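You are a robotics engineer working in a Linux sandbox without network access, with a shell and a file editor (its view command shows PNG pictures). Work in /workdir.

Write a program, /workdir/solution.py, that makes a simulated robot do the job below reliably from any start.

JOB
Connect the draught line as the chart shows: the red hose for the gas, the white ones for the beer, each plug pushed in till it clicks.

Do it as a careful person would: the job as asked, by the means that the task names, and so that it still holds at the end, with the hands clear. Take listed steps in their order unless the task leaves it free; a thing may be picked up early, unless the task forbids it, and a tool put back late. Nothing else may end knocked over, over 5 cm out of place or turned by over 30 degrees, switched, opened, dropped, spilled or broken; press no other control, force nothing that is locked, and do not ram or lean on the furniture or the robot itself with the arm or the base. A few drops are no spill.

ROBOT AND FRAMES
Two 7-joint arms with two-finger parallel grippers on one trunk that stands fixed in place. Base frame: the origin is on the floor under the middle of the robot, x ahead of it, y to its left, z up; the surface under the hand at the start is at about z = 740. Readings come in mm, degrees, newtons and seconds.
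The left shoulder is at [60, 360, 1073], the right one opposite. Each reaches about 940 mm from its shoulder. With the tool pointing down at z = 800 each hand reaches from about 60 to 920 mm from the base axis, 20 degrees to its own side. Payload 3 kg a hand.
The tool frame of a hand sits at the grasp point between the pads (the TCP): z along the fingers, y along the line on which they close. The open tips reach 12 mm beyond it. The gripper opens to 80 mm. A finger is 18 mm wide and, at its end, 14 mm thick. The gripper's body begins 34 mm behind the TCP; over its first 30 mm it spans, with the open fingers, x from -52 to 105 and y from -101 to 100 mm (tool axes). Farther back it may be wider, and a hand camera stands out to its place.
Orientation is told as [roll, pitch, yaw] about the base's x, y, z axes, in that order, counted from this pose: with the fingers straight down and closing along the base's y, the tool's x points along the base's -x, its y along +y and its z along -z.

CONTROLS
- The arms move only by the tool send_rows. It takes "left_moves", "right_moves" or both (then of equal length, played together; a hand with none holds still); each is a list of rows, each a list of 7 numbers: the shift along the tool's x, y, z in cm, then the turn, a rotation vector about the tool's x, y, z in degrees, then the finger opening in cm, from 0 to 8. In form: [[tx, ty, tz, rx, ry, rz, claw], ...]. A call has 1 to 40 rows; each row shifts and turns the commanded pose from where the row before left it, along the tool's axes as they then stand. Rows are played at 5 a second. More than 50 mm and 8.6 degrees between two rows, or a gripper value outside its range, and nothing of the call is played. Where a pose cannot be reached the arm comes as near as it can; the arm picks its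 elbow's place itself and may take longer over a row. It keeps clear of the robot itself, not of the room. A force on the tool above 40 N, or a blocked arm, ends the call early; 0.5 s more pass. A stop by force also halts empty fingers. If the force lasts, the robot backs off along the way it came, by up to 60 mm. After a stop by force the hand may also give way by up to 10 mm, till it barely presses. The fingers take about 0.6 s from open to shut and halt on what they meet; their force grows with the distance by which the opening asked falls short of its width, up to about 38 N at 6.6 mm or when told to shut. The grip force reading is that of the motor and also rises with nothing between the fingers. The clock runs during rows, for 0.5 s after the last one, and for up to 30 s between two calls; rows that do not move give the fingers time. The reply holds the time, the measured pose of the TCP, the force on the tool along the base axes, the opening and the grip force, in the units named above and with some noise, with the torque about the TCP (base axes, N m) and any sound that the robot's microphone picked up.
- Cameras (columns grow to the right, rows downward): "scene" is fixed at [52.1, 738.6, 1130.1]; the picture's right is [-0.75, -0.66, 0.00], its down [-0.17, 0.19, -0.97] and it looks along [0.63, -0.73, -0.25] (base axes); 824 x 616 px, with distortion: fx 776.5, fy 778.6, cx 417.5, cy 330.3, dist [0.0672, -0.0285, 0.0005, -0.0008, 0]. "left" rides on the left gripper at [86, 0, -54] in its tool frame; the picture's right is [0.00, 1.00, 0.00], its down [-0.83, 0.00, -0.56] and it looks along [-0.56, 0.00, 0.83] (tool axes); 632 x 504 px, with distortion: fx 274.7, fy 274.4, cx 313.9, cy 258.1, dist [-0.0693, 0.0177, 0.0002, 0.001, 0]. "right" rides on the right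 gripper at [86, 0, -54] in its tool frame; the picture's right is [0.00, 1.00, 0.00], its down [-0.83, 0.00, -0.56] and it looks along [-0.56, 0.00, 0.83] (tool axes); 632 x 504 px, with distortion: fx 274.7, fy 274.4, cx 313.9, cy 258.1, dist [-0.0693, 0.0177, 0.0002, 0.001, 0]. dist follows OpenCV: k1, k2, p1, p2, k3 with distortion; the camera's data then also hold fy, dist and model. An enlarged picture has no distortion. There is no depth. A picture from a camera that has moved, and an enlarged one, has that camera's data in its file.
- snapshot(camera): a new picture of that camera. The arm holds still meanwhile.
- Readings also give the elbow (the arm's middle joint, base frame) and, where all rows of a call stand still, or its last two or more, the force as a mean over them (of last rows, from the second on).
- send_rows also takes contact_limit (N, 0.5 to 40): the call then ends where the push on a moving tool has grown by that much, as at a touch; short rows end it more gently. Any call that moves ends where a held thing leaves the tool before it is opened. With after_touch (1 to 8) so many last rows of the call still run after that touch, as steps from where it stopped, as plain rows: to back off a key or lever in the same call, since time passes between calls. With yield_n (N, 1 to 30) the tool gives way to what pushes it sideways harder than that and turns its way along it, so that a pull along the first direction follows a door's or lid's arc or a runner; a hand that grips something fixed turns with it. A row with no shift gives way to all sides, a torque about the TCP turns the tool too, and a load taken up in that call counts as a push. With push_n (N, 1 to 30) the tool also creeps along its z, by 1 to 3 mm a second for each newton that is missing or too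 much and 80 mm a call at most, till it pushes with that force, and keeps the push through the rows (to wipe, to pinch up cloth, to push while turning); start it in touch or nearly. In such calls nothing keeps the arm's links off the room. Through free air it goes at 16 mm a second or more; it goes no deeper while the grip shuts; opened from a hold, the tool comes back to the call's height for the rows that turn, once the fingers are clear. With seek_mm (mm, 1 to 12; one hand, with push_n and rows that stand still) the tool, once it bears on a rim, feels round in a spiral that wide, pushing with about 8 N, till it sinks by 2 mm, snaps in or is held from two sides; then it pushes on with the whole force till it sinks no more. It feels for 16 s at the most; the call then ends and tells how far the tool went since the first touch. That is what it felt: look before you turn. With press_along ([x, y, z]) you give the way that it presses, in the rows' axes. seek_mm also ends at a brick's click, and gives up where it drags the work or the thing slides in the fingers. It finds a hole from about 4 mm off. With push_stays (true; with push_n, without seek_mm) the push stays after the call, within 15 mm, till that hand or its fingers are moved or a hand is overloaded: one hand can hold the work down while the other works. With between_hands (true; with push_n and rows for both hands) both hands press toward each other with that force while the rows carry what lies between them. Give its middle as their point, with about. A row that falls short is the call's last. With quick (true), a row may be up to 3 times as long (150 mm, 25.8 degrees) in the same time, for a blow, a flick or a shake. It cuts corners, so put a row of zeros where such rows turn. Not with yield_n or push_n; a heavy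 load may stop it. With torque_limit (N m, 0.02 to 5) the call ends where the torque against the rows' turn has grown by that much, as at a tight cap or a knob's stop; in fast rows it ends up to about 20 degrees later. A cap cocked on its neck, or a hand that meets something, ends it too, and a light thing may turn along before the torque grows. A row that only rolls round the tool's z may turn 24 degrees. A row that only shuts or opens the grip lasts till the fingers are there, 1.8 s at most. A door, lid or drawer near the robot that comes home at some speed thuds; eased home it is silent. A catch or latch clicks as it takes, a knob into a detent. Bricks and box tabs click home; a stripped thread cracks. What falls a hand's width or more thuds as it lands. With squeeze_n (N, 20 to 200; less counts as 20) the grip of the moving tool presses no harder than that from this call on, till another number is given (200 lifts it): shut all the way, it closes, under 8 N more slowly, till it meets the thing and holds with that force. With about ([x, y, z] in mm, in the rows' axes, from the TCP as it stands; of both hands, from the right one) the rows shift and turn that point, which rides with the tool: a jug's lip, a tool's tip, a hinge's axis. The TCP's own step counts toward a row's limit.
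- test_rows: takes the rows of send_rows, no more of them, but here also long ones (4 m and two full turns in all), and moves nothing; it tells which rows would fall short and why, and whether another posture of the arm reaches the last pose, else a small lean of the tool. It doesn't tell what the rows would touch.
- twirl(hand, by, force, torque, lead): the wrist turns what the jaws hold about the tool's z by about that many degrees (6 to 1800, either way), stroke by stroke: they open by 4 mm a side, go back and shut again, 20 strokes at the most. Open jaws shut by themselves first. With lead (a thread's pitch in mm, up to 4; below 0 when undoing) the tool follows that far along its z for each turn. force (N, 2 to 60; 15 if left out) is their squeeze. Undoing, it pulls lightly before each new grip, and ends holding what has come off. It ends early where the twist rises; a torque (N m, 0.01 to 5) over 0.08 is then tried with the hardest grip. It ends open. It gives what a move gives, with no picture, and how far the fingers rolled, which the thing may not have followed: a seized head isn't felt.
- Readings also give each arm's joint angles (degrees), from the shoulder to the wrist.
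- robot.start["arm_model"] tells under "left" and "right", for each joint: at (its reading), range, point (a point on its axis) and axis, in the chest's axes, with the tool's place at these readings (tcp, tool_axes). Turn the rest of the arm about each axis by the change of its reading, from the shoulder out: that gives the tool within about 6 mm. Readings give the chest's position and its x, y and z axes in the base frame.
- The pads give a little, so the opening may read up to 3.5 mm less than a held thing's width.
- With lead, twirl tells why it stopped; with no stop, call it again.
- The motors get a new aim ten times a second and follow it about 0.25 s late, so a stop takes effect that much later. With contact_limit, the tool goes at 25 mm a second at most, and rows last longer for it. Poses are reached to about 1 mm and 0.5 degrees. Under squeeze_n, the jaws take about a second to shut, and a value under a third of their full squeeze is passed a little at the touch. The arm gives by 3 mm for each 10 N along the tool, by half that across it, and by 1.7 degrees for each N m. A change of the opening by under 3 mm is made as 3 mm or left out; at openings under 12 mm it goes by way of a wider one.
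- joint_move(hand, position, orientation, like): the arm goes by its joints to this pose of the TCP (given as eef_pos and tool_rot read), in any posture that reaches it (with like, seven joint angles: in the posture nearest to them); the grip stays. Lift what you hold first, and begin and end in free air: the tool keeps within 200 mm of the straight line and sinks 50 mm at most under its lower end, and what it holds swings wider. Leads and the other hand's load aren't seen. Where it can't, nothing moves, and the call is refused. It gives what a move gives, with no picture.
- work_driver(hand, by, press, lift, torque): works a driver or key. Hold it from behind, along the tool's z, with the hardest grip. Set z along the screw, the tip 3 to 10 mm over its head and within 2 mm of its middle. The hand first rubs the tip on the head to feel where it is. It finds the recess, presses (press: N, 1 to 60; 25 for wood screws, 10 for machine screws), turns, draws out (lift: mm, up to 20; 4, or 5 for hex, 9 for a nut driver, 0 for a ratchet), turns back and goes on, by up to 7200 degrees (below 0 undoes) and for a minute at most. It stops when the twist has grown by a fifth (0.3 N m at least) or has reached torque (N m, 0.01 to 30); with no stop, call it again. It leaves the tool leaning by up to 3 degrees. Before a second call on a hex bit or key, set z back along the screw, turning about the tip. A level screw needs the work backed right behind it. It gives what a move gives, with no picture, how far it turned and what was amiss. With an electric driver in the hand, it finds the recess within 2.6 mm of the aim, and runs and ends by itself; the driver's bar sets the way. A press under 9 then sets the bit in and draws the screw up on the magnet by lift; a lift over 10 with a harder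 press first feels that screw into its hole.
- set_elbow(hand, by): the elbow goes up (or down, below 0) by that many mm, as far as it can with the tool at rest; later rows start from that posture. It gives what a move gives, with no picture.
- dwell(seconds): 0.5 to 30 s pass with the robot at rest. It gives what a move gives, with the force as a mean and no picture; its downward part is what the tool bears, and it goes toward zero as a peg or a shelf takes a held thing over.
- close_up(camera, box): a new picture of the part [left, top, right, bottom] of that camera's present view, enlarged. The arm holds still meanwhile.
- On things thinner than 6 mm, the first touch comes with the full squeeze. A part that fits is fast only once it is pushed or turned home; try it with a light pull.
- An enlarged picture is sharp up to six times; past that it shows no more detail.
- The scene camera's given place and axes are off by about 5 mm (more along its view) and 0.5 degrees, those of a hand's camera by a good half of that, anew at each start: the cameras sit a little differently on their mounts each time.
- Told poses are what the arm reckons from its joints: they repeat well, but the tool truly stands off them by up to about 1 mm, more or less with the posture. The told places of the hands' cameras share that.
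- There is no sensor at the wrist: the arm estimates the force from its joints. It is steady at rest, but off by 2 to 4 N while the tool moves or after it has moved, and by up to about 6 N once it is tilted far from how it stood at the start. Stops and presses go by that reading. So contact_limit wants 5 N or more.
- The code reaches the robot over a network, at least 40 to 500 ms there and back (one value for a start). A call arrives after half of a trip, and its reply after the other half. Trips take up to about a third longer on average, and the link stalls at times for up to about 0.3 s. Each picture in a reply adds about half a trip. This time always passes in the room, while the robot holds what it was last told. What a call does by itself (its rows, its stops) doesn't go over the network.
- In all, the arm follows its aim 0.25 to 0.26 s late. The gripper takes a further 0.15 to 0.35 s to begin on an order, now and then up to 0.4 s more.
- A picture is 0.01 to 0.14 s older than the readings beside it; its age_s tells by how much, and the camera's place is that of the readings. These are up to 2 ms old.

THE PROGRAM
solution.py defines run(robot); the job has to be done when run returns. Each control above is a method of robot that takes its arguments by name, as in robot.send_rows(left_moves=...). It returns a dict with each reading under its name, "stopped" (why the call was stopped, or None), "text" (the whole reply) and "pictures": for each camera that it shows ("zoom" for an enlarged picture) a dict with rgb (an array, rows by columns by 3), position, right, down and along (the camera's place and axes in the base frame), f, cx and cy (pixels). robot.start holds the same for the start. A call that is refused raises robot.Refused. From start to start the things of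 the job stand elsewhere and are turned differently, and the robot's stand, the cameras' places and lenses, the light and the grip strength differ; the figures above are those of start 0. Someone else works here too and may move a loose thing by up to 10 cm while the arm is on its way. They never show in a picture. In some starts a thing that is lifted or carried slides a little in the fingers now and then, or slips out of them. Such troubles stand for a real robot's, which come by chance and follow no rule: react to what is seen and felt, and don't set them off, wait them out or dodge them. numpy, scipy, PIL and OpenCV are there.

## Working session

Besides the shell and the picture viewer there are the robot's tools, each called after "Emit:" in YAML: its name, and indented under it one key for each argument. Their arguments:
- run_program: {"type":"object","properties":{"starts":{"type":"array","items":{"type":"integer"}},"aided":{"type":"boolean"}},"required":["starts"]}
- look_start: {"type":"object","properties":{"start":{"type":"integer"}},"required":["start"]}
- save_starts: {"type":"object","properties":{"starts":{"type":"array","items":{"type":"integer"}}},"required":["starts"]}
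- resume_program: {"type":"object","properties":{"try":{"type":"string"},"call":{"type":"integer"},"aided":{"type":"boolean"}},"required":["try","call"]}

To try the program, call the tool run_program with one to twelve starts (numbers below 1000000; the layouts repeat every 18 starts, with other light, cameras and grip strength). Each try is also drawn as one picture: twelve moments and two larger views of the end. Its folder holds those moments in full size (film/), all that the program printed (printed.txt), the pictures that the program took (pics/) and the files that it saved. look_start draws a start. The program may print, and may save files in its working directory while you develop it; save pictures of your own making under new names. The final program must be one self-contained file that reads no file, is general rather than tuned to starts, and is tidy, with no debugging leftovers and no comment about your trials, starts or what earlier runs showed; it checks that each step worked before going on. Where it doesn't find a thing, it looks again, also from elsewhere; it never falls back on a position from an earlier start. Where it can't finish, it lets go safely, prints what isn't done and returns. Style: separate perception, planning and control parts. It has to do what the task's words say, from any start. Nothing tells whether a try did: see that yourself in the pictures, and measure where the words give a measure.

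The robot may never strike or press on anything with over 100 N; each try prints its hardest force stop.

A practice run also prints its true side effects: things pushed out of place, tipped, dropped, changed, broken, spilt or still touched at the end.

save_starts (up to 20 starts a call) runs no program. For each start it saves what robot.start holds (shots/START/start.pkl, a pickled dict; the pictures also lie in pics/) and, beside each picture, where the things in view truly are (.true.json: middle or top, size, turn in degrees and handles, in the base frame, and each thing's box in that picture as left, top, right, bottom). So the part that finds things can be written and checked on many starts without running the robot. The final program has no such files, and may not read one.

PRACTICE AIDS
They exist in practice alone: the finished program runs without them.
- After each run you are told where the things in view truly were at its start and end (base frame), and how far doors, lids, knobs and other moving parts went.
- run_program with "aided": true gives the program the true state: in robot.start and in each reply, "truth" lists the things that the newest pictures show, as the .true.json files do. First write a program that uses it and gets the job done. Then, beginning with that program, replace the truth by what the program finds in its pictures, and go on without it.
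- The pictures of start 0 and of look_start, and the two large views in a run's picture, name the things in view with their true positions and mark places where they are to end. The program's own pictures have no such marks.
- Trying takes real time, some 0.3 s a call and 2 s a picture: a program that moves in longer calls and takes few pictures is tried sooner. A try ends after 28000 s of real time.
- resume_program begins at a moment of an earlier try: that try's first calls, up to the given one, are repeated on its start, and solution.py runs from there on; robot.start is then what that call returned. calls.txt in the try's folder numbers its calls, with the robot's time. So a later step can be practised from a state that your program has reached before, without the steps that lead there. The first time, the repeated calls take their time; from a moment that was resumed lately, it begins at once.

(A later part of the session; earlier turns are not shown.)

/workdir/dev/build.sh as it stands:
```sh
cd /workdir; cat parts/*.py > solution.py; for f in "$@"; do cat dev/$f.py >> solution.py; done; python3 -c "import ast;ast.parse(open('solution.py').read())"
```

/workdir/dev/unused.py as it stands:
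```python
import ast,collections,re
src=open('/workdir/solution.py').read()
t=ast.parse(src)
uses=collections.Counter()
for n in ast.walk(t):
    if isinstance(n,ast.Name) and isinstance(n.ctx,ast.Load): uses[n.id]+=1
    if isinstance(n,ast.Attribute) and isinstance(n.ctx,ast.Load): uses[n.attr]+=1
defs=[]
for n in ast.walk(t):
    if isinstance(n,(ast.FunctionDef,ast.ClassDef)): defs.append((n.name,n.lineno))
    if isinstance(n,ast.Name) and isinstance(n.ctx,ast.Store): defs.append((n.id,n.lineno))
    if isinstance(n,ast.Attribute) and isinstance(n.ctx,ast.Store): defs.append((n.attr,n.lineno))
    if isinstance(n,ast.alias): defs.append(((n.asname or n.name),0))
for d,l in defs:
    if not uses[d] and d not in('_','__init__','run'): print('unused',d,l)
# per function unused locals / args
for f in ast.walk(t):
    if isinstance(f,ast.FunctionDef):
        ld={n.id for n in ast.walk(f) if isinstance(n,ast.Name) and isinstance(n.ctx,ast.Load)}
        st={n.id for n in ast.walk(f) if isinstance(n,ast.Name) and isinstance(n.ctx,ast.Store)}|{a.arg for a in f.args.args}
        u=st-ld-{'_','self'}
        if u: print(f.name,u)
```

```bash
cd /workdir && cp -r parts old/parts_v15 && cat parts/50_job.py
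```

```text
# ---------------------------------------------------------------------------------------------
# The job
# ---------------------------------------------------------------------------------------------

# Views of the sockets, as for the right hand: offset along the row, distance, yaw, tilt, roll.
SOCKET_VIEWS = ((-20, 270, 0, 25, 0), (-50, 260, -30, 22, 0), (110, 260, 0, 28, 0),
                (80, 280, 35, 22, 0), (100, 280, 0, 12, 22), (0, 280, 0, 12, -22))
ROW_LENGTH = 340.0          # roughly, from the filter to the middle of the other half of the row
SURVEY_TILT = -8.0
SURVEY_OFFSETS = (0, 70, -70, 130, -130)    # tried in turn while no move is found
MOST_MOVES = 60


class Job:
    def __init__(self, robot):
        self.hands = {side: Hand(robot, side) for side in ("left", "right")}
        self.hand = self.hands["right"]
        self.random = np.random.default_rng(0)
        self.sockets = {}       # as each arm reckons them
        self.entered = set()    # the ports to which a plug has been brought
        self.unsure = set()     # those of them in which it may not be home
        self.presses = Counter()
        self.scene = None
        self.viewpoints = list(SURVEY_OFFSETS)
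        self.failed = []        # the grips that came to nothing
        self.spent = Counter()  # the moves toward each line since the last click
        # An odd picture can also leave a fit with nothing to work on.
        self.setbacks = Trouble, robot.Refused, ValueError, IndexError

    def use(self, side):
        """Make that hand the working one; the other gets out of its way."""
        self.hands["left" if side == "right" else "right"].park()
        self.hand = self.hands[side]
        self.hand.rise()
        return self.hand

    def find_sockets(self):
        for x, y in ((450, -150), (520, -60), (420, -260), (450, -150)):
            try:
                hand = self.use("right")
                hand.jump(np.array([x, y, BENCH_Z + 340.0]), FINGERS_DOWN, 0.0)
                rough = find_filter(hand.look())
                if rough is None:
                    raise Trouble("the filter is not in view")
                views = {side: self.view_sockets(side, rough) for side in ("right", "left")}
                self.sockets, mounts = measure_sockets(views, {s: h.mount for s, h in self.hands.items()}, rough[0])
            except self.setbacks as trouble:
                print("Looking again:", trouble)
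            else:
                for side, hand in self.hands.items():
                    hand.mount = mounts[side]
                return
        raise Trouble("the sockets were not found")

    def view_sockets(self, side, rough):
        hand, views = self.use(side), []
        sign = hand.arm.sign
        for offset, distance, yaw, tilt, roll in SOCKET_VIEWS:
            target = np.array([rough[0], rough[1] + ROW_LENGTH * (side == "left") + sign * offset, BENCH_Z + 50])
            sight = hand_axes(sign * yaw, tilt, sign * roll) @ [-0.45, 0.0, 0.893]
            hand.place_camera(target - distance * sight, sign * yaw, tilt, sign * roll)
            views.append(hand.look())
        return views

    def look_down(self, eye):
        """Put the working hand's camera at `eye`, or the other's if that is a stretch for it."""
        axes = hand_axes(0.0, SURVEY_TILT)

        def effort(side):
            strain = self.hands[side].arm.strain(eye - axes @ CAMERA_MOUNT[:3], axes, 0.0)
            return max(strain, 0.9), side != self.hand.side

        hand = self.use(min(self.hands, key=effort))
        hand.place_camera(eye, 0.0, SURVEY_TILT)
        return hand

    def survey(self, aside):
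        """Look down on the bench, from so far `aside` of its middle, and trace the hoses."""
        places = np.array(list(self.sockets["right"].values()))
        face_x, middle = places[:, 0].mean(), (places[:, 1].min() + places[:, 1].max()) / 2
        hand = self.look_down(np.array([face_x - 215, middle + aside, BENCH_Z + 420]))
        sockets = self.sockets[hand.side]
        tiles = [hand.look(np.c_[grid((face_x - 340, face_x + 45), middle + np.array(ys)), np.full(4, BENCH_Z)])
                 for ys in ((-385, 12), (-12, 390))]
        bench = BenchMap(tiles, face_x, (middle - 395, middle + 395))
        area = self.scene.area if self.scene else bench.free_area()
        seated = [seated_end(port, sockets[port]) for port in sorted(self.entered)]
        seated = [end for end in seated if bench.holds_plug(end, COLOUR_OF[end.port])]
        hoses = []
        for colour in ("red", "white"):
            ends = [end for end in seated if COLOUR_OF[end.port] == colour] + find_plugs(bench, colour, seated, area)
            hoses += trace_hoses(bench, colour, ends, area, self.scene.hoses if self.scene else [])
        note_crossings(bench, hoses)
        self.scene = Scene(sockets, area, hoses, tuple(end.port for end in seated), find_strays(bench, hoses, area))

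    def missing(self):
        """The lines of the chart that the last look does not show as connected."""
        if self.scene is None:
            return [ports for _, *ports in CHART]
        astray = {port for hose in self.scene.hoses for port in hose.ports
                  if hose.certainty > 10 and len(hose.ports) == 2 and MATE_OF[port] not in hose.ports}
        return [ports for _, *ports in CHART if not set(ports) <= set(self.scene.taken) - astray]

    def carry_out(self, move):
        grip = move.grip
        hand = self.use(grip.side)
        try:
            (place, axes), plug = aim(hand, self.scene, move)
            route = pick_route(hand, self.scene, move, (place, axes))
            lower(hand, place, axes)
            if grip.kind != RAKE:
                take_hold(hand, grip)
            seat = seat_of(hand, grip, plug) if grip.kind == INSERT else None
            try:
                carry(hand, self.scene, move, route)
                if grip.kind == INSERT:
                    self.entered.add(grip.port)
                    self.unsure.add(grip.port)
                    plug_in(hand, self.sockets[grip.side][grip.port], grip, *seat)
                    self.unsure.remove(grip.port)
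            except Trouble:
                carry_back(hand, route)
                raise
        finally:
            let_go(hand, grip)

    def advance(self):
        """Choose the next move and carry it out."""
        arms = {side: hand.arm for side, hand in self.hands.items()}
        move = choose_move(self.scene, arms, self.failed, self.spent, self.random)
        if move is None:
            raise Trouble("no way to go on is in sight")
        self.viewpoints = list(SURVEY_OFFSETS)
        self.spent[move.line] += 1
        self.failed.append(move.grip)
        self.carry_out(move)
        self.failed.pop()
        if move.grip.kind == INSERT:
            self.spent.clear()

    def plug_to_press(self):
        """A port whose plug may not be home and can be gripped, or None. A tug puts them all in doubt."""
        for hand in self.hands.values():
            if hand.tugged:
                self.unsure |= self.entered
            hand.tugged = False
        return next((port for port in self.scene.taken
                     if port in self.unsure and self.presses[port] < 3 and regrip_pose(self.scene, port)), None)

    def press_home(self, port):
        self.viewpoints = list(SURVEY_OFFSETS)
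        self.presses[port] += 1
        place, axes = regrip_pose(self.scene, port)
        hand = self.use("left" if place[1] > 0 else "right")
        press_again(hand, place + self.sockets[hand.side][port] - self.scene.sockets[port], axes)
        self.unsure.remove(port)

    def connect(self):
        for _ in range(MOST_MOVES):
            try:
                self.survey(aside=self.viewpoints.pop(0))
                port = self.plug_to_press()
                if port:
                    self.press_home(port)
                elif self.missing():
                    self.advance()
                else:
                    return
            except self.setbacks as trouble:
                print("Trying anew:", trouble)
            if not self.viewpoints:
                return

    def finish(self):
        for hand in self.hands.values():
            try:
                hand.park()
            except self.setbacks as trouble:
                print("A hand is not parked:", trouble)

    def report(self):
        missing = self.missing()
        for _, *ports in CHART:
            if ports in missing:
                print("Not done: {} to {}".format(*ports))
            elif self.unsure & set(ports):
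                print("Connected, but a plug may not be all the way home: {} to {}".format(*ports))
        if not missing:
            print("All four lines are connected.")


def run(robot):
    job = Job(robot)
    try:
        job.find_sockets()
        job.connect()
    except Trouble as trouble:
        print("Giving up:", trouble)
    job.finish()
    job.report()
```

```bash
cd /workdir && grep -c . runs/072_start229/log.txt; grep -n -i "press\|click\|depth\|proud" runs/072_start229/log.txt | cut -c1-220 | head -50
```

```text
422
321:PRESS COOLER IN
334:PRESS COOLER OUT
346:PRESS FILTER IN
358:PRESS FILTER OUT
370:PRESS KEG GAS
383:PRESS TAP IN
```

```bash
cd /workdir && sed -n 295,335p runs/072_start229/log.txt | cut -c1-200; grep -n "def regrip_pose" -A10 parts/30_planning.py; grep -n "def press_again" -A25 parts/40_control.py;  grep -n "tugged" -B6 -A3 parts/40_control.py
```

```text
   663.3 r [ 735.  -175.9  797.8] [0.2, -24.9, -0.2] F [0.0, 0.1, -0.8] w 15.7 J [23, 43, -8, 107, -12, 5, 29]
   664.6 r [ 752.4 -175.5  798.1] [0.2, -24.9, -0.2] F [0.1, 0.0, -1.1] w 15.7 J [21, 45, -7, 103, -11, 7, 28]
   669.7 r [ 771.7 -175.7  799.3] [-0.5, -21.7, 0.3] F [-0.6, 0.6, -2.2] w 15.7 J [18, 47, -4, 96, -10, 15, 25] the right tool went since the first touch: [11.8, -0.2, 1.2] heard: snap stopped in row 
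   671.3 r [ 771.9 -175.6  799.4] [-0.7, -21.1, 0.4] F [-27.1, -3.9, 4.3] w 15.7 J [18, 47, -4, 96, -10, 16, 25]
   673.5 r [ 771.9 -175.6  799.5] [-0.6, -21.2, 0.4] F [-0.8, 0.4, -1.2] w 24.7 J [18, 47, -4, 96, -10, 16, 25]
   675.1 r [ 753.5 -175.6  845.1] [-0.2, -21.5, 0.2] F [0.5, 0.6, -0.9] w 24.7 J [18, 39, -4, 103, -10, 16, 25]
   681.6 r [ 752.5 -175.7  990.7] [-0.2, -21.6, 0.2] F [-0.1, -0.4, -0.4] w 79.8 J [18, 25, -2, 103, -8, 31, 22]
   683.7 r [ 652.5  -31.8 1096.3] [0.1, 8.0, 0.0] F [0.6, -1.4, 0.4] w 79.8 J [26, 28, 1, 73, 3, 84, 27]
SCENE ('CO2 OUT', 'COOLER IN', 'COOLER OUT', 'FILTER IN', 'FILTER OUT', 'KEG GAS', 'TAP IN') [('r', ['CO2 OUT', 'KEG GAS'], 443, 49, True, []), ('w', ['COOLER IN', 'FILTER OUT'], 436, 17, True, [3]), 
MOVE rake white left None link None [732.7  35.6   0. ] cost 1.43 0.53 [684.9  35.6   0. ]
   691.5 r [ 350.2 -480.1 1120.2] [0.0, 0.0, 0.0] F [1.5, -0.7, 0.1] w 79.8 J [-22, -45, 0, 151, 0, 73, -22]
   695.5 l [732.8  36.4 990.8] [0.2, 0.1, 0.1] F [0.7, 0.7, -0.7] w 79.6 J [25, 41, 0, 69, 0, 69, 26]
   697.2 l [732.7  36.2 880. ] [-0.1, -0.1, 0.1] F [-0.5, 0.7, -1.2] w 14.9 J [25, 47, 0, 74, 0, 57, 26]
   STRETCH [676.9  -6.  748.2] (np.float64(-2.0), np.float32(0.9971308))
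   698.7 l [732.8  35.9 880.2] [0.1, -14.1, 0.0] F [-0.2, 1.3, -0.5] w 14.9 J [29, 42, -3, 89, -6, 36, 32]
   TEST 19 True
   700.4 l [732.8  35.8 806.5] [0.1, -14.1, 0.1] F [-1.0, -0.6, -1.0] w 14.9 J [29, 49, -4, 87, -6, 30, 32]
   703.7 l [732.9  35.8 755.3] [-0.1, -14.1, 0.1] F [-0.4, 0.6, -0.1] w 14.9 J [29, 56, -4, 84, -6, 27, 33]
   704.8 l [732.9  35.9 755.2] [-0.1, -14.1, 0.1] F [-0.4, 0.3, -0.2] w 14.9 J [29, 56, -4, 84, -6, 27, 33]
   709.0 l [689.8  35.6 754.7] [0.0, -14.0, 0.0] F [0.0, -0.6, -0.2] w 14.9 J [32, 50, -5, 95, -7, 21, 36] stops so far: 1, the hardest at 40 N stopped in row 17 (left hand): the force on the tool pas
   713.3 l [732.1  34.9 756.1] [0.0, -14.1, 0.0] F [-2.0, -0.4, 0.8] w 14.9 J [29, 55, -4, 84, -6, 27, 33] stops so far: 1, the hardest at 40 N
   716.7 l [732.6  35.2 825.3] [0.1, -14.1, 0.0] F [-0.1, 0.2, -0.4] w 14.9 J [29, 47, -4, 88, -6, 32, 32] stops so far: 1, the hardest at 40 N
   723.9 l [731.7  35.2 990.7] [0.1, -14.2, 0.0] F [-0.5, 0.0, -0.8] w 80.0 J [29, 33, -3, 87, -6, 47, 30] stops so far: 1, the hardest at 40 N
PRINT Trying anew: the hose has caught on something or slipped
   725.7 l [ 652.8  -33.  1095.3] [0.1, 7.9, 0.1] F [0.7, -0.2, -1.7] w 80.0 J [31, 37, 2, 59, 3, 89, 32] stops so far: 1, the hardest at 40 N
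SCENE ('CO2 OUT', 'COOLER IN', 'COOLER OUT', 'FILTER IN', 'FILTER OUT', 'KEG GAS', 'TAP IN') [('r', ['CO2 OUT', 'KEG GAS'], 442, 49, True, []), ('w', ['COOLER IN', 'FILTER OUT'], 435, 17, True, [3]), 
PRESS COOLER IN
   731.2 l [ 350.   480.  1119.5] [-0.1, -0.1, -0.1] F [0.9, 0.4, -1.2] w 80.0 J [-22, -45, 0, 151, 0, 73, -22] stops so far: 1, the hardest at 40 N
   734.2 r [735.3 -11.8 989.6] [0.0, -29.8, -0.3] F [-0.5, -1.0, 0.1] w 79.8 J [29, 31, -1, 94, -26, 30, 49] stops so far: 1, the hardest at 40 N
   736.0 r [735.4 -12.  872.8] [-0.1, -29.8, 0.0] F [0.5, 0.2, -0.4] w 25.1 J [32, 42, -6, 94, -30, 19, 55] stops so far: 1, the hardest at 40 N
   739.8 r [760.2 -12.6 799.4] [-0.1, -29.8, -0.1] F [-0.4, 0.3, 0.9] w 25.1 J [31, 54, -6, 84, -30, 16, 56] stops so far: 1, the hardest at 40 N
   741.0 r [760.2 -12.6 799.4] [-0.1, -29.8, 0.0] F [-0.4, 0.2, 1.3] w 15.8 J [31, 54, -6, 84, -30, 16, 56] stops so far: 1, the hardest at 40 N
   743.9 r [760.9 -12.3 799.4] [-0.2, -29.2, -0.1] F [-1.0, -1.0, 0.8] w 15.8 J [31, 54, -6, 84, -29, 17, 55] stops so far: 1, the hardest at 40 N stopped in row 11 (right hand): the force on the tool
   745.5 r [761.  -12.1 799.3] [-0.4, -29.3, -0.1] F [-26.4, -6.3, 5.7] w 15.8 J [31, 54, -6, 83, -29, 17, 55] stops so far: 1, the hardest at 40 N
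   747.7 r [760.9 -12.3 799.4] [-0.4, -29.3, 0.1] F [-0.1, 0.4, 0.5] w 24.8 J [31, 54, -6, 84, -29, 17, 55] stops so far: 1, the hardest at 40 N
   750.6 r [736.3 -10.9 842.6] [-0.3, -30.0, 0.0] F [0.2, 0.0, -1.4] w 24.8 J [33, 46, -8, 93, -30, 17, 57] stops so far: 1, the hardest at 40 N
   757.2 r [736.  -12.7 990.3] [-0.3, -30.0, 0.0] F [0.0, -0.3, -0.6] w 79.5 J [31, 31, -3, 94, -25, 29, 48] stops so far: 1, the hardest at 40 N
   759.3 r [ 653.1  -32.1 1095.8] [-0.1, 7.9, 0.1] F [0.5, -0.7, 0.3] w 79.5 J [25, 28, 3, 73, 2, 84, 28] stops so far: 1, the hardest at 40 N
SCENE ('CO2 OUT', 'COOLER IN', 'COOLER OUT', 'FILTER IN', 'FILTER OUT', 'KEG GAS', 'TAP IN') [('r', ['CO2 OUT', 'KEG GAS'], 443, 49, True, []), ('w', ['COOLER IN', 'FILTER OUT'], 436, 31, True, [3]), 
PRESS COOLER OUT
   763.8 r [735.  -76.1 990.1] [0.1, -29.9, 0.0] F [-0.1, -0.5, 0.2] w 79.5 J [25, 26, -2, 103, -24, 24, 43] stops so far: 1, the hardest at 40 N
360:def regrip_pose(scene, port):
361-    """Pose of the TCP on a plug that stands in its socket, or None if the hand has no room there."""
362-    roll = roll_for(replace(scene, taken=tuple(other for other in scene.taken if other != port)), port)
363-    if roll is None:
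364-        return None
365-    place, axes = socket_pose(scene.sockets[port], port, roll, HOME - 4)
366-    balls = np.concatenate([np.zeros((0, 4))] + [hose_balls(hose) for hose in scene.hoses if port not in hose.ports])
367-    return (place, axes) if gap_to_balls((finger_box(PLUG_OPENING),), place, axes, balls) > 0 else None
368-
369-
370-def backing_out(scene, move):
334:def press_again(hand, place, axes):
335-    """Grip a plug that stands in its socket, at that pose, and push till it clicks or goes no further."""
336-    above = place - 50 * axes[:, 2]
337-    hand.jump(np.r_[above[:2], HOVER_Z], axes, 0.0)
338-    hand.opening = PLUG_OPENING
339-    try:
340-        if not (hand.move((above + 30 * Z, axes))
341-                and hand.move((above, axes), (place, axes), step=10, contact_limit=9)):
342-            raise Trouble("the fingers met something")
343-        hand.grip(0.0)
344-        check_hold(hand, 2 * PLUG_RADIUS)
345-        hand.clicked = False
346-        if hand.shift(22 * X, step=1.2, contact_limit=34) and not hand.clicked:
347-            raise Trouble("the plug slides in the fingers")
348-        hand.press([], PUSH)
349-    finally:
350-        leave_plug(hand, contact_limit=12)
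351-        withdraw(hand)
352-
353-
354-def carry_back(hand, route):
355-    """Take what is still in hand back along the route."""
356-    if hand.width > 2:
357-        nearest = np.argmin([np.linalg.norm(place - hand.position) + 50 * np.linalg.norm(axes - hand.axes)
358-                             for place, axes in route])
359-        hand.move(*route[nearest::-1], step=18, turn=7, contact_limit=20)
14-
15-    def __init__(self, robot, side):
16-        self.robot, self.side = robot, side
17-        self.arm = Arm(robot.start, side)
18-        self.mount = CAMERA_MOUNT
19-        self.clicked = False    # a plug was heard to go home
20:        self.tugged = False     # a hose has held the hand back, or a plug was heard to come out
21-        self.note(robot.start)
22-        self.aim, self.opening = (self.position, self.axes), 80.0
23-        self.lens = robot.start["pictures"][side]
--
29-        self.axes = Rotation.from_euler("xyz", reply[self.side + "_tool_rot"], degrees=True).as_matrix() @ FINGERS_DOWN
30-        self.width = reply[self.side + "_grip_width"]
31-        self.report = reply["text"]
32-        self.resisted = "force" in str(reply.get("stopped"))
33-        sounds = " ".join(re.findall(r"^heard.*", self.report, re.MULTILINE))
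34-        self.clicked |= "snap" in sounds or "click" in sounds
35:        self.tugged |= "pop" in sounds
36-
37-    def rows_through(self, poses, step, turn):
38-        place, axes = self.aim
--
258-def carry(hand, scene, move, route):
259-    """Take the hose along the route, feeling for snags unless it hangs free."""
260-    feeling = {"contact_limit": 14}
261-    backed_out = hand.aim[0] + backing_out(scene, move), hand.aim[1]
262-    if not (hand.move(backed_out, route[0], step=18, **feeling)
263-            and hand.move(*route[1:], step=15, turn=6, **({} if move.grip.kind == HOIST else feeling))):
264:        hand.tugged |= hand.resisted
265-        raise Trouble("the hose has caught on something or slipped")
266-
267-
--
361-
362-def rise_freely(hand):
363-    """Rise from the bench; returns False, back down again, if a hose has hooked on a finger."""
364-    start = hand.aim[0][2]
365-    for height in (BENCH_Z + 85, HOVER_Z):
366-        if hand.aim[0][2] < height and not hand.shift((height - hand.aim[0][2]) * Z, step=20, contact_limit=12):
367:            hand.tugged |= hand.resisted
368-            hand.shift(min(start + 5 - hand.aim[0][2], 0.0) * Z, step=20)
369-            return False
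370-        hand.opening = 80.0
```

```bash
cd /workdir && grep -n -i "PRESS\|Trouble\|stop\|anew" runs/072_start227/log.txt | cut -c1-200 | head -30
```

```text
57:   138.3 r [ 771.7 -319.5  804.8] [-0.6, -24.9, 0.0] F [-4.4, 0.1, 0.0] w 15.6 J [2, 44, 0, 104, -13, 6, 15] the right tool went since the first touch: [12.9, 0.5, 4.8] heard: snap stopped in row 5
80:   182.8 r [764.7 -76.7 800.2] [-0.6, -28.6, 0.0] F [-2.2, -0.7, -0.1] w 15.8 J [49, 57, -28, 91, 29, 13, 10] the right tool went since the first touch: [11.5, 0.3, 0.3] heard: snap stopped in row 
140:   345.8 l [766.6 246.3 797.2] [30.2, -19.5, -10.7] F [-4.4, 0.4, 0.7] w 15.6 J [48, 57, -40, 97, -3, 22, 23] the left tool went since the first touch: [11.3, 0.8, -1.8] stopped in row 5 (left han
141:   348.9 l [771.9 246.  797. ] [30.2, -19.4, -10.6] F [5.5, 2.0, -0.5] w 15.6 J [47, 57, -40, 96, -3, 23, 23] heard: snap stopped in row 11 (left hand): the force on the tool changed by as much as
164:   395.6 l [771.5 148.  799.5] [0.2, -21.8, 0.0] F [-5.2, 1.1, 1.8] w 16.7 J [37, 51, -21, 93, 24, 17, 4] the left tool went since the first touch: [12.4, -0.1, 1.1] heard: snap stopped in row 5 (
204:   503.6 r [ 771.4 -223.8  800. ] [-0.4, -24.2, -0.1] F [-3.8, -0.7, -0.7] w 16.0 J [10, 46, 0, 100, -21, 10, 30] the right tool went since the first touch: [11.4, 0.1, 0.3] heard: snap stopped in
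227:   548.1 r [764.9 -12.7 800.1] [-0.5, -28.9, 0.1] F [-1.5, -0.5, -0.4] w 15.8 J [54, 62, -32, 83, 27, 18, 18] the right tool went since the first touch: [11.3, 0.4, 0.3] heard: snap stopped in row
260:   630.1 r [ 696.6 -260.7  943.9] [-0.1, -0.3, 17.7] F [2.6, 1.0, -8.8] w 15.8 J [9, 24, 0, 104, 0, 50, -8] stopped in row 13 (right hand): the force on the tool changed by as much as was asked; t
261:   632.4 r [ 696.8 -262.1  963.9] [-0.2, -0.3, 17.7] F [5.0, 2.1, -14.4] w 15.8 J [8, 22, 0, 104, 0, 53, -8] stopped in row 3 (right hand): the force on the tool changed by as much as was asked; t
266:PRINT Trying anew: the hose has caught on something or slipped
269:PRESS COOLER IN
274:   671.1 r [762.9 -12.7 799.4] [-0.3, -29.7, 0.3] F [-3.8, 0.3, 1.6] w 15.6 J [31, 55, -7, 84, -28, 17, 54] stopped in row 13 (right hand): the force on the tool changed by as much as was asked; t
281:PRESS COOLER OUT
286:   700.8 r [763.4 -76.5 799.9] [-0.2, -29.8, 0.1] F [-0.2, -0.4, 0.6] w 15.8 J [27, 51, -8, 92, -29, 11, 52] stopped in row 14 (right hand): the force on the tool changed by as much as was asked; 
293:PRESS FILTER OUT
298:   730.0 r [ 766.6 -224.   800.2] [0.0, -24.6, -0.1] F [-2.3, -0.5, 0.9] w 15.6 J [13, 45, -4, 102, -13, 8, 24] stopped in row 11 (right hand): the force on the tool changed by as much as was aske
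305:PRESS KEG GAS
311:   764.1 l [772.7 148.1 799.6] [-0.1, -24.2, 0.0] F [-3.1, 2.3, 0.5] w 16.5 J [19, 48, -4, 95, -17, 13, 33] stopped in row 17 (left hand): the force on the tool changed by as much as was asked; th
318:PRESS TAP IN
324:   797.8 r [ 769.1 -320.   799.8] [0.2, -24.4, -0.1] F [-4.7, -0.3, 1.1] w 16.0 J [3, 44, -1, 105, -4, 6, 7] stopped in row 13 (right hand): the force on the tool changed by as much as was asked; 
367:   915.1 l [771.3  99.8 800.1] [1.0, -20.7, -0.1] F [-6.0, 1.7, 0.7] w 15.6 J [39, 53, -21, 88, 16, 22, 15] the left tool went since the first touch: [16.5, 0.1, -0.1] heard: snap stopped in row 5
423:   1041.8 r [ 773.2 -175.9  799. ] [-0.3, -21.9, -0.2] F [-1.1, -0.3, 0.3] w 16.5 J [13, 47, 0, 95, -20, 16, 32] the right tool went since the first touch: [16.6, 0.8, -2.0] heard: snap stopped in
```

```bash
cd /workdir && for s in 228 222 230 231; do echo == $s; grep -n "MOVE\|force on the tool pas\|PRINT" runs/072_start$s/log.txt | grep -B1 "force on the tool pas" | cut -c1-330; done
```

```text
== 228
41:MOVE insert white right TAP IN link 21 [686.5 -91.9   9.5] cost 7.17 0.00 [ 662.9 -220.5    0. ]
57:   136.8 r [ 719.3 -220.1  801.2] [-0.5, -21.3, -0.2] F [-2.2, 2.3, -3.6] w 15.7 J [19, 40, -8, 112, -4, 7, 19] the right tool went since the first touch: [13.7, 0.5, 0.0] stops so far: 1, the hardest at 40 N stopped in row 5 (right hand): the force on the tool passed its limit at 40 N (the readings are from after the stop); 
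69:MOVE insert white right COOLER OUT link 21 [650.  -26.3  47. ] cost 0.29 0.00 [655.9  22.8   0. ]
87:   204.0 r [716.9  24.1 803.6] [0.0, -30.3, -0.1] F [-2.2, -0.3, 3.0] w 15.7 J [63, 60, -36, 90, 32, 15, 20] stops so far: 2, the hardest at 42 N stopped in row 5 (right hand): the force on the tool passed its limit at 42 N (the readings are from after the stop); the commanded pose is now the measured one
--
121:MOVE insert white right COOLER IN link 21 [533.7  13.7  82.5] cost 0.18 0.00 [655.9  86.9   0. ]
137:   323.5 r [712.4  87.9 804.8] [0.1, -26.6, -0.5] F [-3.0, 1.7, 1.6] w 15.4 J [70, 70, -46, 77, 44, 30, 20] the right tool went since the first touch: [11.5, 0.5, 4.7] stops so far: 3, the hardest at 42 N stopped in row 5 (right hand): the force on the tool passed its limit at 40 N (the readings are from after the stop); the
139:   327.4 r [715.4  88.5 804.2] [-0.2, -29.2, 0.1] F [-0.9, 1.0, 2.8] w 15.7 J [70, 70, -46, 77, 43, 27, 21] stops so far: 4, the hardest at 42 N stopped in row 2 (right hand): the force on the tool passed its limit at 40 N (the readings are from after the stop); the commanded pose is now the measured one
== 222
56:MOVE insert white right COOLER OUT link 0 [524.2 -34.1  35.5] cost 9.72 0.00 [555.7  23.3   0. ]
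73:   165.5 r [615.2  22.2 799.7] [-0.4, -28.5, -0.3] F [0.0, -1.1, -1.4] w 15.9 J [70, 48, -33, 112, 17, 6, 34] the right tool went since the first touch: [11.4, -0.2, 1.1] heard: snap stops so far: 1, the hardest at 40 N stopped in row 5 (right hand): the force on the tool passed its limit at 40 N (the readings are from after 
== 230
178:MOVE insert white right COOLER OUT link 0 [551.4 -14.7  77. ] cost 8.18 0.19 [704.9  73.2   0. ]
196:   568.4 r [766.   73.1 797.9] [-0.2, -29.5, 0.0] F [-1.6, -1.4, 1.2] w 15.7 J [61, 75, -45, 64, 40, 30, 22] stops so far: 1, the hardest at 40 N stopped in row 4 (right hand): the force on the tool passed its limit at 40 N (the readings are from after the stop); the commanded pose is now the measured one
== 231
153:MOVE insert white left COOLER IN link 21 [684.4  55.1  50.5] cost 0.17 0.06 [705.9  87.    0. ]
170:   443.2 l [765.2  86.7 800.2] [0.8, -28.9, -0.4] F [-3.8, 0.9, 1.5] w 15.6 J [23, 50, -3, 91, -35, 13, 54] heard: snap stops so far: 1, the hardest at 40 N stopped in row 11 (left hand): the force on the tool passed its limit at 40 N (the readings are from after the stop); the commanded pose is now the measured one
```

```bash
cd /workdir && sed -n 1,333p parts/40_control.py
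```

```text
# ---------------------------------------------------------------------------------------------
# Control
# ---------------------------------------------------------------------------------------------

CAMERA_MOUNT = np.array([86.0, 0.0, -54.0, 0.0, 0.0, 0.0])
PUSH = 28.0
GIVE = 8.0      # by so much the arm yields under that push


class Hand:
    """One arm with its gripper and camera. Rows count from the pose last told, which is kept here."""

    def __init__(self, robot, side):
        self.robot, self.side = robot, side
        self.arm = Arm(robot.start, side)
        self.mount = CAMERA_MOUNT
        self.clicked = False    # a plug was heard to go home
        self.tugged = False     # a hose has held the hand back, or a plug was heard to come out
        self.note(robot.start)
        self.aim, self.opening = (self.position, self.axes), 80.0
        self.lens = robot.start["pictures"][side]
        self.lens_axes = {key: self.axes.T @ self.lens[key] for key in ("right", "down", "along")}
        self.parked = False

    def note(self, reply):
        self.position = np.array(reply[self.side + "_eef_pos"], float)
        self.axes = Rotation.from_euler("xyz", reply[self.side + "_tool_rot"], degrees=True).as_matrix() @ FINGERS_DOWN
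        self.width = reply[self.side + "_grip_width"]
        self.report = reply["text"]
        self.resisted = "force" in str(reply.get("stopped"))
        sounds = " ".join(re.findall(r"^heard.*", self.report, re.MULTILINE))
        self.clicked |= "snap" in sounds or "click" in sounds
        self.tugged |= "pop" in sounds

    def rows_through(self, poses, step, turn):
        place, axes = self.aim
        rows = []
        for goal, goal_axes in poses:
            whole = Rotation.from_matrix(axes.T @ goal_axes).as_rotvec(degrees=True)
            count = int(max(1, np.ceil(np.linalg.norm(goal - place) / step), np.ceil(np.linalg.norm(whole) / turn)))
            for _ in range(count):
                rows.append([*(axes.T @ (goal - place) / count / 10), *(whole / count), self.opening / 10])
                axes = axes @ Rotation.from_rotvec(whole / count, degrees=True).as_matrix()
            place = goal
        return np.array(rows).tolist()

    def send(self, rows, **options):
        """Play rows; returns whether they ran to their end."""
        self.parked = False
        for first in range(0, len(rows), 40):
            reply = self.robot.send_rows(**{self.side + "_moves": rows[first:first + 40]}, **options)
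            self.note(reply)
            place, axes = self.aim
            for row in rows[first:first + 40]:
                place = place + 10 * axes @ row[:3]
                axes = axes @ Rotation.from_rotvec(row[3:6], degrees=True).as_matrix()
            short = np.linalg.norm(place - self.position) > 4 or angle_between(axes, self.axes) > 4
            self.aim = (self.position, self.axes) if reply["stopped"] or short or "push_n" in options else (place, axes)
            if reply["stopped"] or short and "push_n" not in options:
                return False
        return True

    def move(self, *poses, step=40.0, turn=8.0, **options):
        return self.send(self.rows_through(poses, step, turn), **options)

    def shift(self, offset, **options):
        return self.move((self.aim[0] + offset, self.aim[1]), **options)

    def in_reach(self, *poses):
        rows = self.rows_through(poses, 1000.0, 90.0)
        return "fall short" not in self.robot.test_rows(**{self.side + "_moves": rows})["text"]

    def grip(self, opening):
        self.opening = opening
        self.send([[0, 0, 0, 0, 0, 0, opening / 10]] * 2)

    def press(self, rows, force, **options):
        """Play rows while pressing toward the appliances, and hold still for a second after them."""
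        self.send(rows + [[0, 0, 0, 0, 0, 0, self.opening / 10]] * 5, push_n=force,
                  press_along=(self.axes.T @ X).tolist(), **options)

    def seek(self):
        """Feel round for a socket ahead and push in; returns whether it was found."""
        self.press([], PUSH, seek_mm=6)
        told = re.search(r"since the first touch: \[(.*?)\]", self.report)
        went = np.array(told[1].split(","), float) if told else np.zeros(3)
        return (went[0] > 3.5 or "bears again" in self.report) and abs(went @ self.axes[:, 1]) < 3.5

    def settle(self):
        """With no load on the hand, it stands where it was last told to."""
        self.aim = self.position, self.axes

    def rise(self):
        if self.position[2] < HOVER_Z - 5:
            self.shift((HOVER_Z - self.aim[0][2]) * Z)

    def swing(self, place, axes, yaw):
        """Move by the joints, into the posture that suits that yaw; returns whether the hand arrived."""
        self.parked = False
        posture, _ = self.arm.posture(place, axes, yaw)
        angles = Rotation.from_matrix(axes @ FINGERS_DOWN).as_euler("xyz", degrees=True)
        try:
            self.note(self.robot.joint_move(hand=self.side, position=place.tolist(), orientation=angles.tolist(),
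                                            like=posture.tolist()))
        except self.robot.Refused:
            return False
        arrived = np.linalg.norm(self.position - place) < 5
        self.aim = (place, axes) if arrived else (self.position, self.axes)
        return arrived

    def jump(self, *goal):
        """Go to a (place, axes, yaw) high above the bench, if need be by way of an easy pose."""
        easy = np.array([500.0, -100.0 * self.arm.sign, BENCH_Z + 380]), FINGERS_DOWN, 0.0
        if not (self.swing(*goal) or self.swing(*easy) and self.swing(*goal)):
            raise Trouble(f"the {self.side} hand cannot get there")

    def park(self):
        if not self.parked:
            self.rise()
            self.jump(np.array([350.0, -480.0 * self.arm.sign, BENCH_Z + 380]), FINGERS_DOWN, 0.0)
            self.parked = True

    def place_camera(self, eye, yaw, tilt, roll=0.0):
        axes = hand_axes(yaw, tilt, roll)
        self.jump(eye - axes @ self.mount[:3], axes, yaw)

    def look(self, points=None):
        """A picture; with `points`, an enlarged one of the part that holds them."""
        if points is None:
            reply = self.robot.snapshot(camera=self.side)
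        else:
            lens = dict(self.lens, **{key: self.axes @ axis for key, axis in self.lens_axes.items()})
            uv = View(lens, self.position, self.axes, self.mount).project(points)
            size = np.array(self.lens["rgb"].shape[1::-1])
            low = np.clip(uv.min(axis=0), 0, size - 60)
            high = np.clip(uv.max(axis=0), low + 60, size)
            reply = self.robot.close_up(camera=self.side, box=np.r_[low, high].astype(int).tolist())
        return View(next(iter(reply["pictures"].values())), self.position, self.axes, self.mount)

    def look_round(self, point, reach):
        return self.look(point + np.c_[grid((-reach, reach), (-reach, reach)), np.zeros(4)])


def hover(hand, grip, height):
    """Bring the upright, open hand over the place of a grip."""
    hand.jump(np.r_[grip.start[:2], HOVER_Z], hand_axes(grip.start[2]), grip.start[2])
    hand.opening = grip.opening
    if not hand.shift((BENCH_Z + height - HOVER_Z) * Z):
        raise Trouble("the place is out of reach")


def look_from_beside(hand, scene, point, yaw):
    """Views of a point from one side of the hand's place: one, or none if there is no room."""
    above, axes = hand.aim
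    beside = max((above + side * axes[:, 1] for side in (-100, 100)),
                 key=lambda place: min(scene.firm_gap(place, axes), 20) - hand.arm.strain(place, axes, yaw))
    views = [hand.look_round(point, 35)] if scene.firm_gap(beside, axes) > 5 and hand.move((beside, axes)) else []
    hand.move((above, axes))
    return views


def aim_at_plug(hand, scene, move):
    """Look at the plug from several places; returns the pose in which to grip it and the plug as seen."""
    grip, colour = move.grip, move.hose.colour
    seen = move.hose.ends[grip.link > 0]
    hover(hand, grip, 140)
    views = [hand.look_round(seen.centre, 40)]
    plug, contrast = fit_plug(views, colour, seen, 8)
    if contrast < 0.7 or abs(plug.yaw - seen.yaw) > 15:
        raise Trouble("the plug is not where it was")
    if grip.kind == INSERT:
        views += look_from_beside(hand, scene, plug.centre, grip.start[2])
    place, axes = hold_pose(scene, grip, plug)
    if not hand.move((place + 55 * Z, axes), step=20):
        raise Trouble("the plug is out of reach")
    views.append(hand.look_round(plug.centre, 30))
    plug, contrast = fit_plug(views, colour, plug, 2)
    if contrast < 0.55:
        raise Trouble("the plug has moved")
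    return hold_pose(scene, grip, plug), plug


def aim_at_stretch(hand, move):
    """Look along the stretch of hose from close by; returns the pose in which to grip it."""
    grip = move.grip
    hover(hand, grip, 80)
    spot = move.hose.points[np.linalg.norm(move.hose.points[:, :2] - grip.start[:2], axis=1).argmin()]
    spot = np.r_[grip.start[:2], spot[2]]
    search = grip.opening / 2 + 4
    shift, contrast = find_stretch(hand.look_round(spot, search + 21), move.hose.colour, spot, grip.start[2], search)
    if contrast < 0.6:
        raise Trouble("the hose is not where it was")
    place, axes = floor_poses(grip.start, 0.0)
    return place + shift * heading(grip.start[2] + 90), axes


def aim_at_rake(hand, move):
    """See from close by that the hose still lies as it did; returns the pose in which to begin raking."""
    grip, points = move.grip, move.hose.points
    hover(hand, grip, 140)
    k = np.linalg.norm(points[1:-1, :2] - grip.start[:2], axis=1).argmin() + 1
    view = hand.look_round(points[k], 35)
    shift, contrast = find_stretch(view, move.hose.colour, points[k], yaw_of(points[k + 1] - points[k - 1]))
    if contrast < 0.5 or abs(shift) > 4:
        raise Trouble("the hose is not where it was")
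    place, axes = floor_poses(grip.start, grip.tilt)
    if not hand.move((np.r_[place[:2], hand.aim[0][2]], axes)):
        raise Trouble("the place is out of reach")
    return place, axes


def aim(hand, scene, move):
    """The pose in which the move begins, and the plug there, if any."""
    grip = move.grip
    if grip.on_plug:
        return aim_at_plug(hand, scene, move)
    return (aim_at_stretch(hand, move) if grip.kind == PULL else aim_at_rake(hand, move)), None


def lower(hand, place, axes):
    """Lower the open fingers to the bench."""
    hand.move((np.r_[place[:2], place[2] + 50], axes), step=20)
    if not hand.move((place, axes), step=10, contact_limit=9) and hand.position[2] > place[2] + 1.5:
        raise Trouble("the fingers met something")


def check_hold(hand, width):
    if not width - 3.5 < hand.width < width + 2.5:
        raise Trouble(f"the fingers are {hand.width:.0f} mm apart, not {width:.0f}")


def take_hold(hand, grip):
    """Shut the fingers. If they shut on nothing, the hose may be propped up: try further up."""
    hand.grip(0.0)
    for _ in range(2):
        if hand.width < 2:
            hand.grip(grip.opening)
            hand.shift(14 * Z, step=14)
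            hand.grip(0.0)
    check_hold(hand, grip.width)


def pick_route(hand, scene, move, first):
    """A route for the move that the arm can play, at best one that leaves the wrist unwound."""
    grip, ending, proof = move.grip, [], []
    if grip.kind == INSERT:
        place, axes = socket_pose(scene.sockets[grip.port], grip.port, grip.roll, HOME + 4)
        ending, proof = [(place, axes)], [(place - 60 * X, axes), (place - 60 * X + 40 * Z, FINGERS_DOWN)]
    for extra in (ending + proof, ending):
        for route in routes(scene, move, hand.arm):
            if hand.in_reach(first, *route, *extra):
                return route
    raise Trouble("the move is out of reach")


def carry(hand, scene, move, route):
    """Take the hose along the route, feeling for snags unless it hangs free."""
    feeling = {"contact_limit": 14}
    backed_out = hand.aim[0] + backing_out(scene, move), hand.aim[1]
    if not (hand.move(backed_out, route[0], step=18, **feeling)
            and hand.move(*route[1:], step=15, turn=6, **({} if move.grip.kind == HOIST else feeling))):
        hand.tugged |= hand.resisted
        raise Trouble("the hose has caught on something or slipped")


def push_home(hand, pose):
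    """Push on a plug whose stem is in a socket till it clicks; `pose` gives the hand's pose for a depth."""
    def depth():
        return hand.position[0] - pose(0)[0][0]

    def push():
        hand.shift((HOME + 9 - depth()) * X, step=1.2, contact_limit=34)

    place, axes = pose(0)
    up = np.cross(X, axes[:, 1])
    offset = (hand.position - place) @ up
    if abs(offset) < 2.5 and angle_between(axes, hand.axes) < 3.5:
        push()
    for beyond in (0, 2, 5):        # aslant in the fingers: it straightens as the hand comes in line with the socket
        if not hand.clicked and depth() < HOME - 2:
            hand.press(hand.rows_through([(pose(depth())[0] - np.copysign(beyond, offset) * up, axes)], 0.8, 1.0), PUSH)
    if not hand.clicked and depth() > HOME - 4:
        push()
    if not hand.clicked and depth() > HOME - 2:     # slid back in the fingers: take it anew
        hand.grip(PLUG_OPENING)
        hand.settle()
        hand.move(pose(HOME - 7), step=3, turn=3)
        hand.grip(0.0)
        push()


def seat_of(hand, grip, plug):
    """How the plug sits in the hand: the end of its stem in the tool frame, and by how much it points too high."""
    tilt = np.degrees(np.arcsin(hand.axes[:, 2] @ heading(plug.yaw)))
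    slant = plug.pitch - (tilt - grip.tilt)
    return (plug.tip - hand.position) @ hand.axes * [1, 0, 1], np.clip(slant * ramp(slant, 2.0, 4.0), 0.0, 8.0)


def leave_plug(hand, **options):
    """Let go of a plug that has been pushed home, and draw the fingers back."""
    hand.grip(PLUG_OPENING)
    place, axes = hand.aim
    hand.move((place - GIVE * X, axes), (place - GIVE * X - 50 * axes[:, 2], axes), step=15, **options)


def plug_in(hand, socket, grip, tip, slant):
    """Push the plug in hand into the socket till it clicks.

    It enters level. If it sits aslant, it then turns in the fingers as the hand takes the tilt that gives it room.
    """
    def pose(depth, tilt=grip.tilt):
        axes = hand_axes(0.0, tilt, grip.roll)
        return socket + (depth - PLUG_TIP - grip.back) * X - axes @ pivot, axes

    level = grip.tilt - slant
    pivot = tip - (PLUG_TIP + grip.back) * X @ hand_axes(0.0, level)
    hand.clicked = False
    hand.move(pose(-20, level), step=15, contact_limit=20)
    hand.move(pose(-3, level), step=10, contact_limit=8)
    check_hold(hand, grip.width)
    if hand.seek() and not hand.clicked:
        push_home(hand, pose)
    if not hand.clicked:
        hand.shift(-10 * X, step=3)
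        hand.shift((pose(-20)[0][0] - hand.aim[0][0]) * X, step=10, contact_limit=20)
        hand.settle()
        raise Trouble("the plug does not click")
    hand.press([], PUSH)        # it clicks a little before it is all the way home
    leave_plug(hand)
```

```bash
cd /workdir && sh dev/build.sh && awk 'length>120' solution.py | wc -l && python dev/unused.py; python -m pyflakes solution.py 2>/dev/null | head; cat parts/00_head.py; grep -n -i "debug\|trial\b\|start [0-9]\|TODO\|pickle\|open(" solution.py | head
```

```text
0
dragged {'springiness'}
sequel_cost {'move'}
"""Connect the draught line as the chart on the wall shows.

Perception finds the sockets, the plugs and the run of each hose with the hand cameras.
Planning picks the next plug to push in, or a hose to pull clear, with a model of the hand
and of a hose that slides on the bench. Control carries that out and checks it.
Lengths are in mm and angles in degrees, in the base frame, unless said otherwise.
"""
import copy
import itertools
import re
from collections import Counter
from dataclasses import dataclass, field, replace

import cv2
import numpy as np
from scipy import ndimage, optimize
from scipy.spatial import cKDTree
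from scipy.spatial.transform import Rotation

CHART = (("red", "CO2 OUT", "KEG GAS"),
         ("white", "KEG BEER", "FILTER IN"),
         ("white", "FILTER OUT", "COOLER IN"),
         ("white", "COOLER OUT", "TAP IN"))
# An appliance is known by its colour and its number of sockets; they are named left to right.
PORTS = {("black", 1): ("CO2 OUT",),
         ("black", 2): ("KEG GAS", "KEG BEER"),
         ("red", 2): ("COOLER IN", "COOLER OUT"),
         ("blue", 2): ("FILTER IN", "FILTER OUT"),
         ("wood", 1): ("TAP IN",)}
COLOUR_OF = {port: colour for colour, *ports in CHART for port in ports}
MATE_OF = {a: b for _, *ports in CHART for a, b in (ports, ports[::-1])}

BENCH_Z = 740.0
RING_RADII = (7.6, 11.0)    # the grey ring round a socket
# A plug is measured along its axis from the middle of its eight-sided body.
PLUG_HALF = 13.0            # half the body's length
PLUG_RADIUS = 8.3
PLUG_TIP = 29.0             # end of the metal stem
STEM_RADIUS = 4.0
PLUG_TAIL = 24.0            # end of the collar, where the hose begins
HOSE_RADIUS = 3.0
HOSE_LENGTH = 434.0         # from collar to collar
DROOP = 250.0               # length of hose that hangs clear of the bench behind a socket

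X, Y, Z = np.eye(3)
FINGERS_DOWN = np.diag([-1.0, 1.0, -1.0])


class Trouble(Exception):
    """A step did not work out."""


def ramp(value, low, high):
    return np.clip((value - low) / (high - low), 0.0, 1.0)


def heading(yaw):
    """Level unit vector(s) for a yaw."""
    a = np.radians(yaw)
    return np.stack([np.cos(a), np.sin(a), np.zeros_like(a)], axis=-1)


def yaw_of(v):
    return np.degrees(np.arctan2(v[..., 1], v[..., 0]))


def wrap(angle):
    return (angle + 180.0) % 360.0 - 180.0


def hand_axes(yaw, tilt=0.0, roll=0.0):
    """Tool axes with the fingers tilted toward `yaw` and rolled about that direction."""
    angles = np.stack(np.broadcast_arrays(yaw, roll, np.negative(tilt)), axis=-1)
    turn = Rotation.from_euler("ZXY", angles.reshape(-1, 3), degrees=True).as_matrix()
    return turn.reshape(angles.shape + (3,)) @ FINGERS_DOWN


def angle_between(axes, other):
    return np.degrees(Rotation.from_matrix(axes.T @ other).magnitude())


def arc_lengths(points):
    return np.r_[0.0, np.cumsum(np.linalg.norm(np.diff(points, axis=0), axis=1))]


def along_curve(points, at):
    """The points of a polyline at the given arc lengths."""
    s = arc_lengths(points)
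    return np.stack([np.interp(at, s, c) for c in points.T], axis=-1)
```

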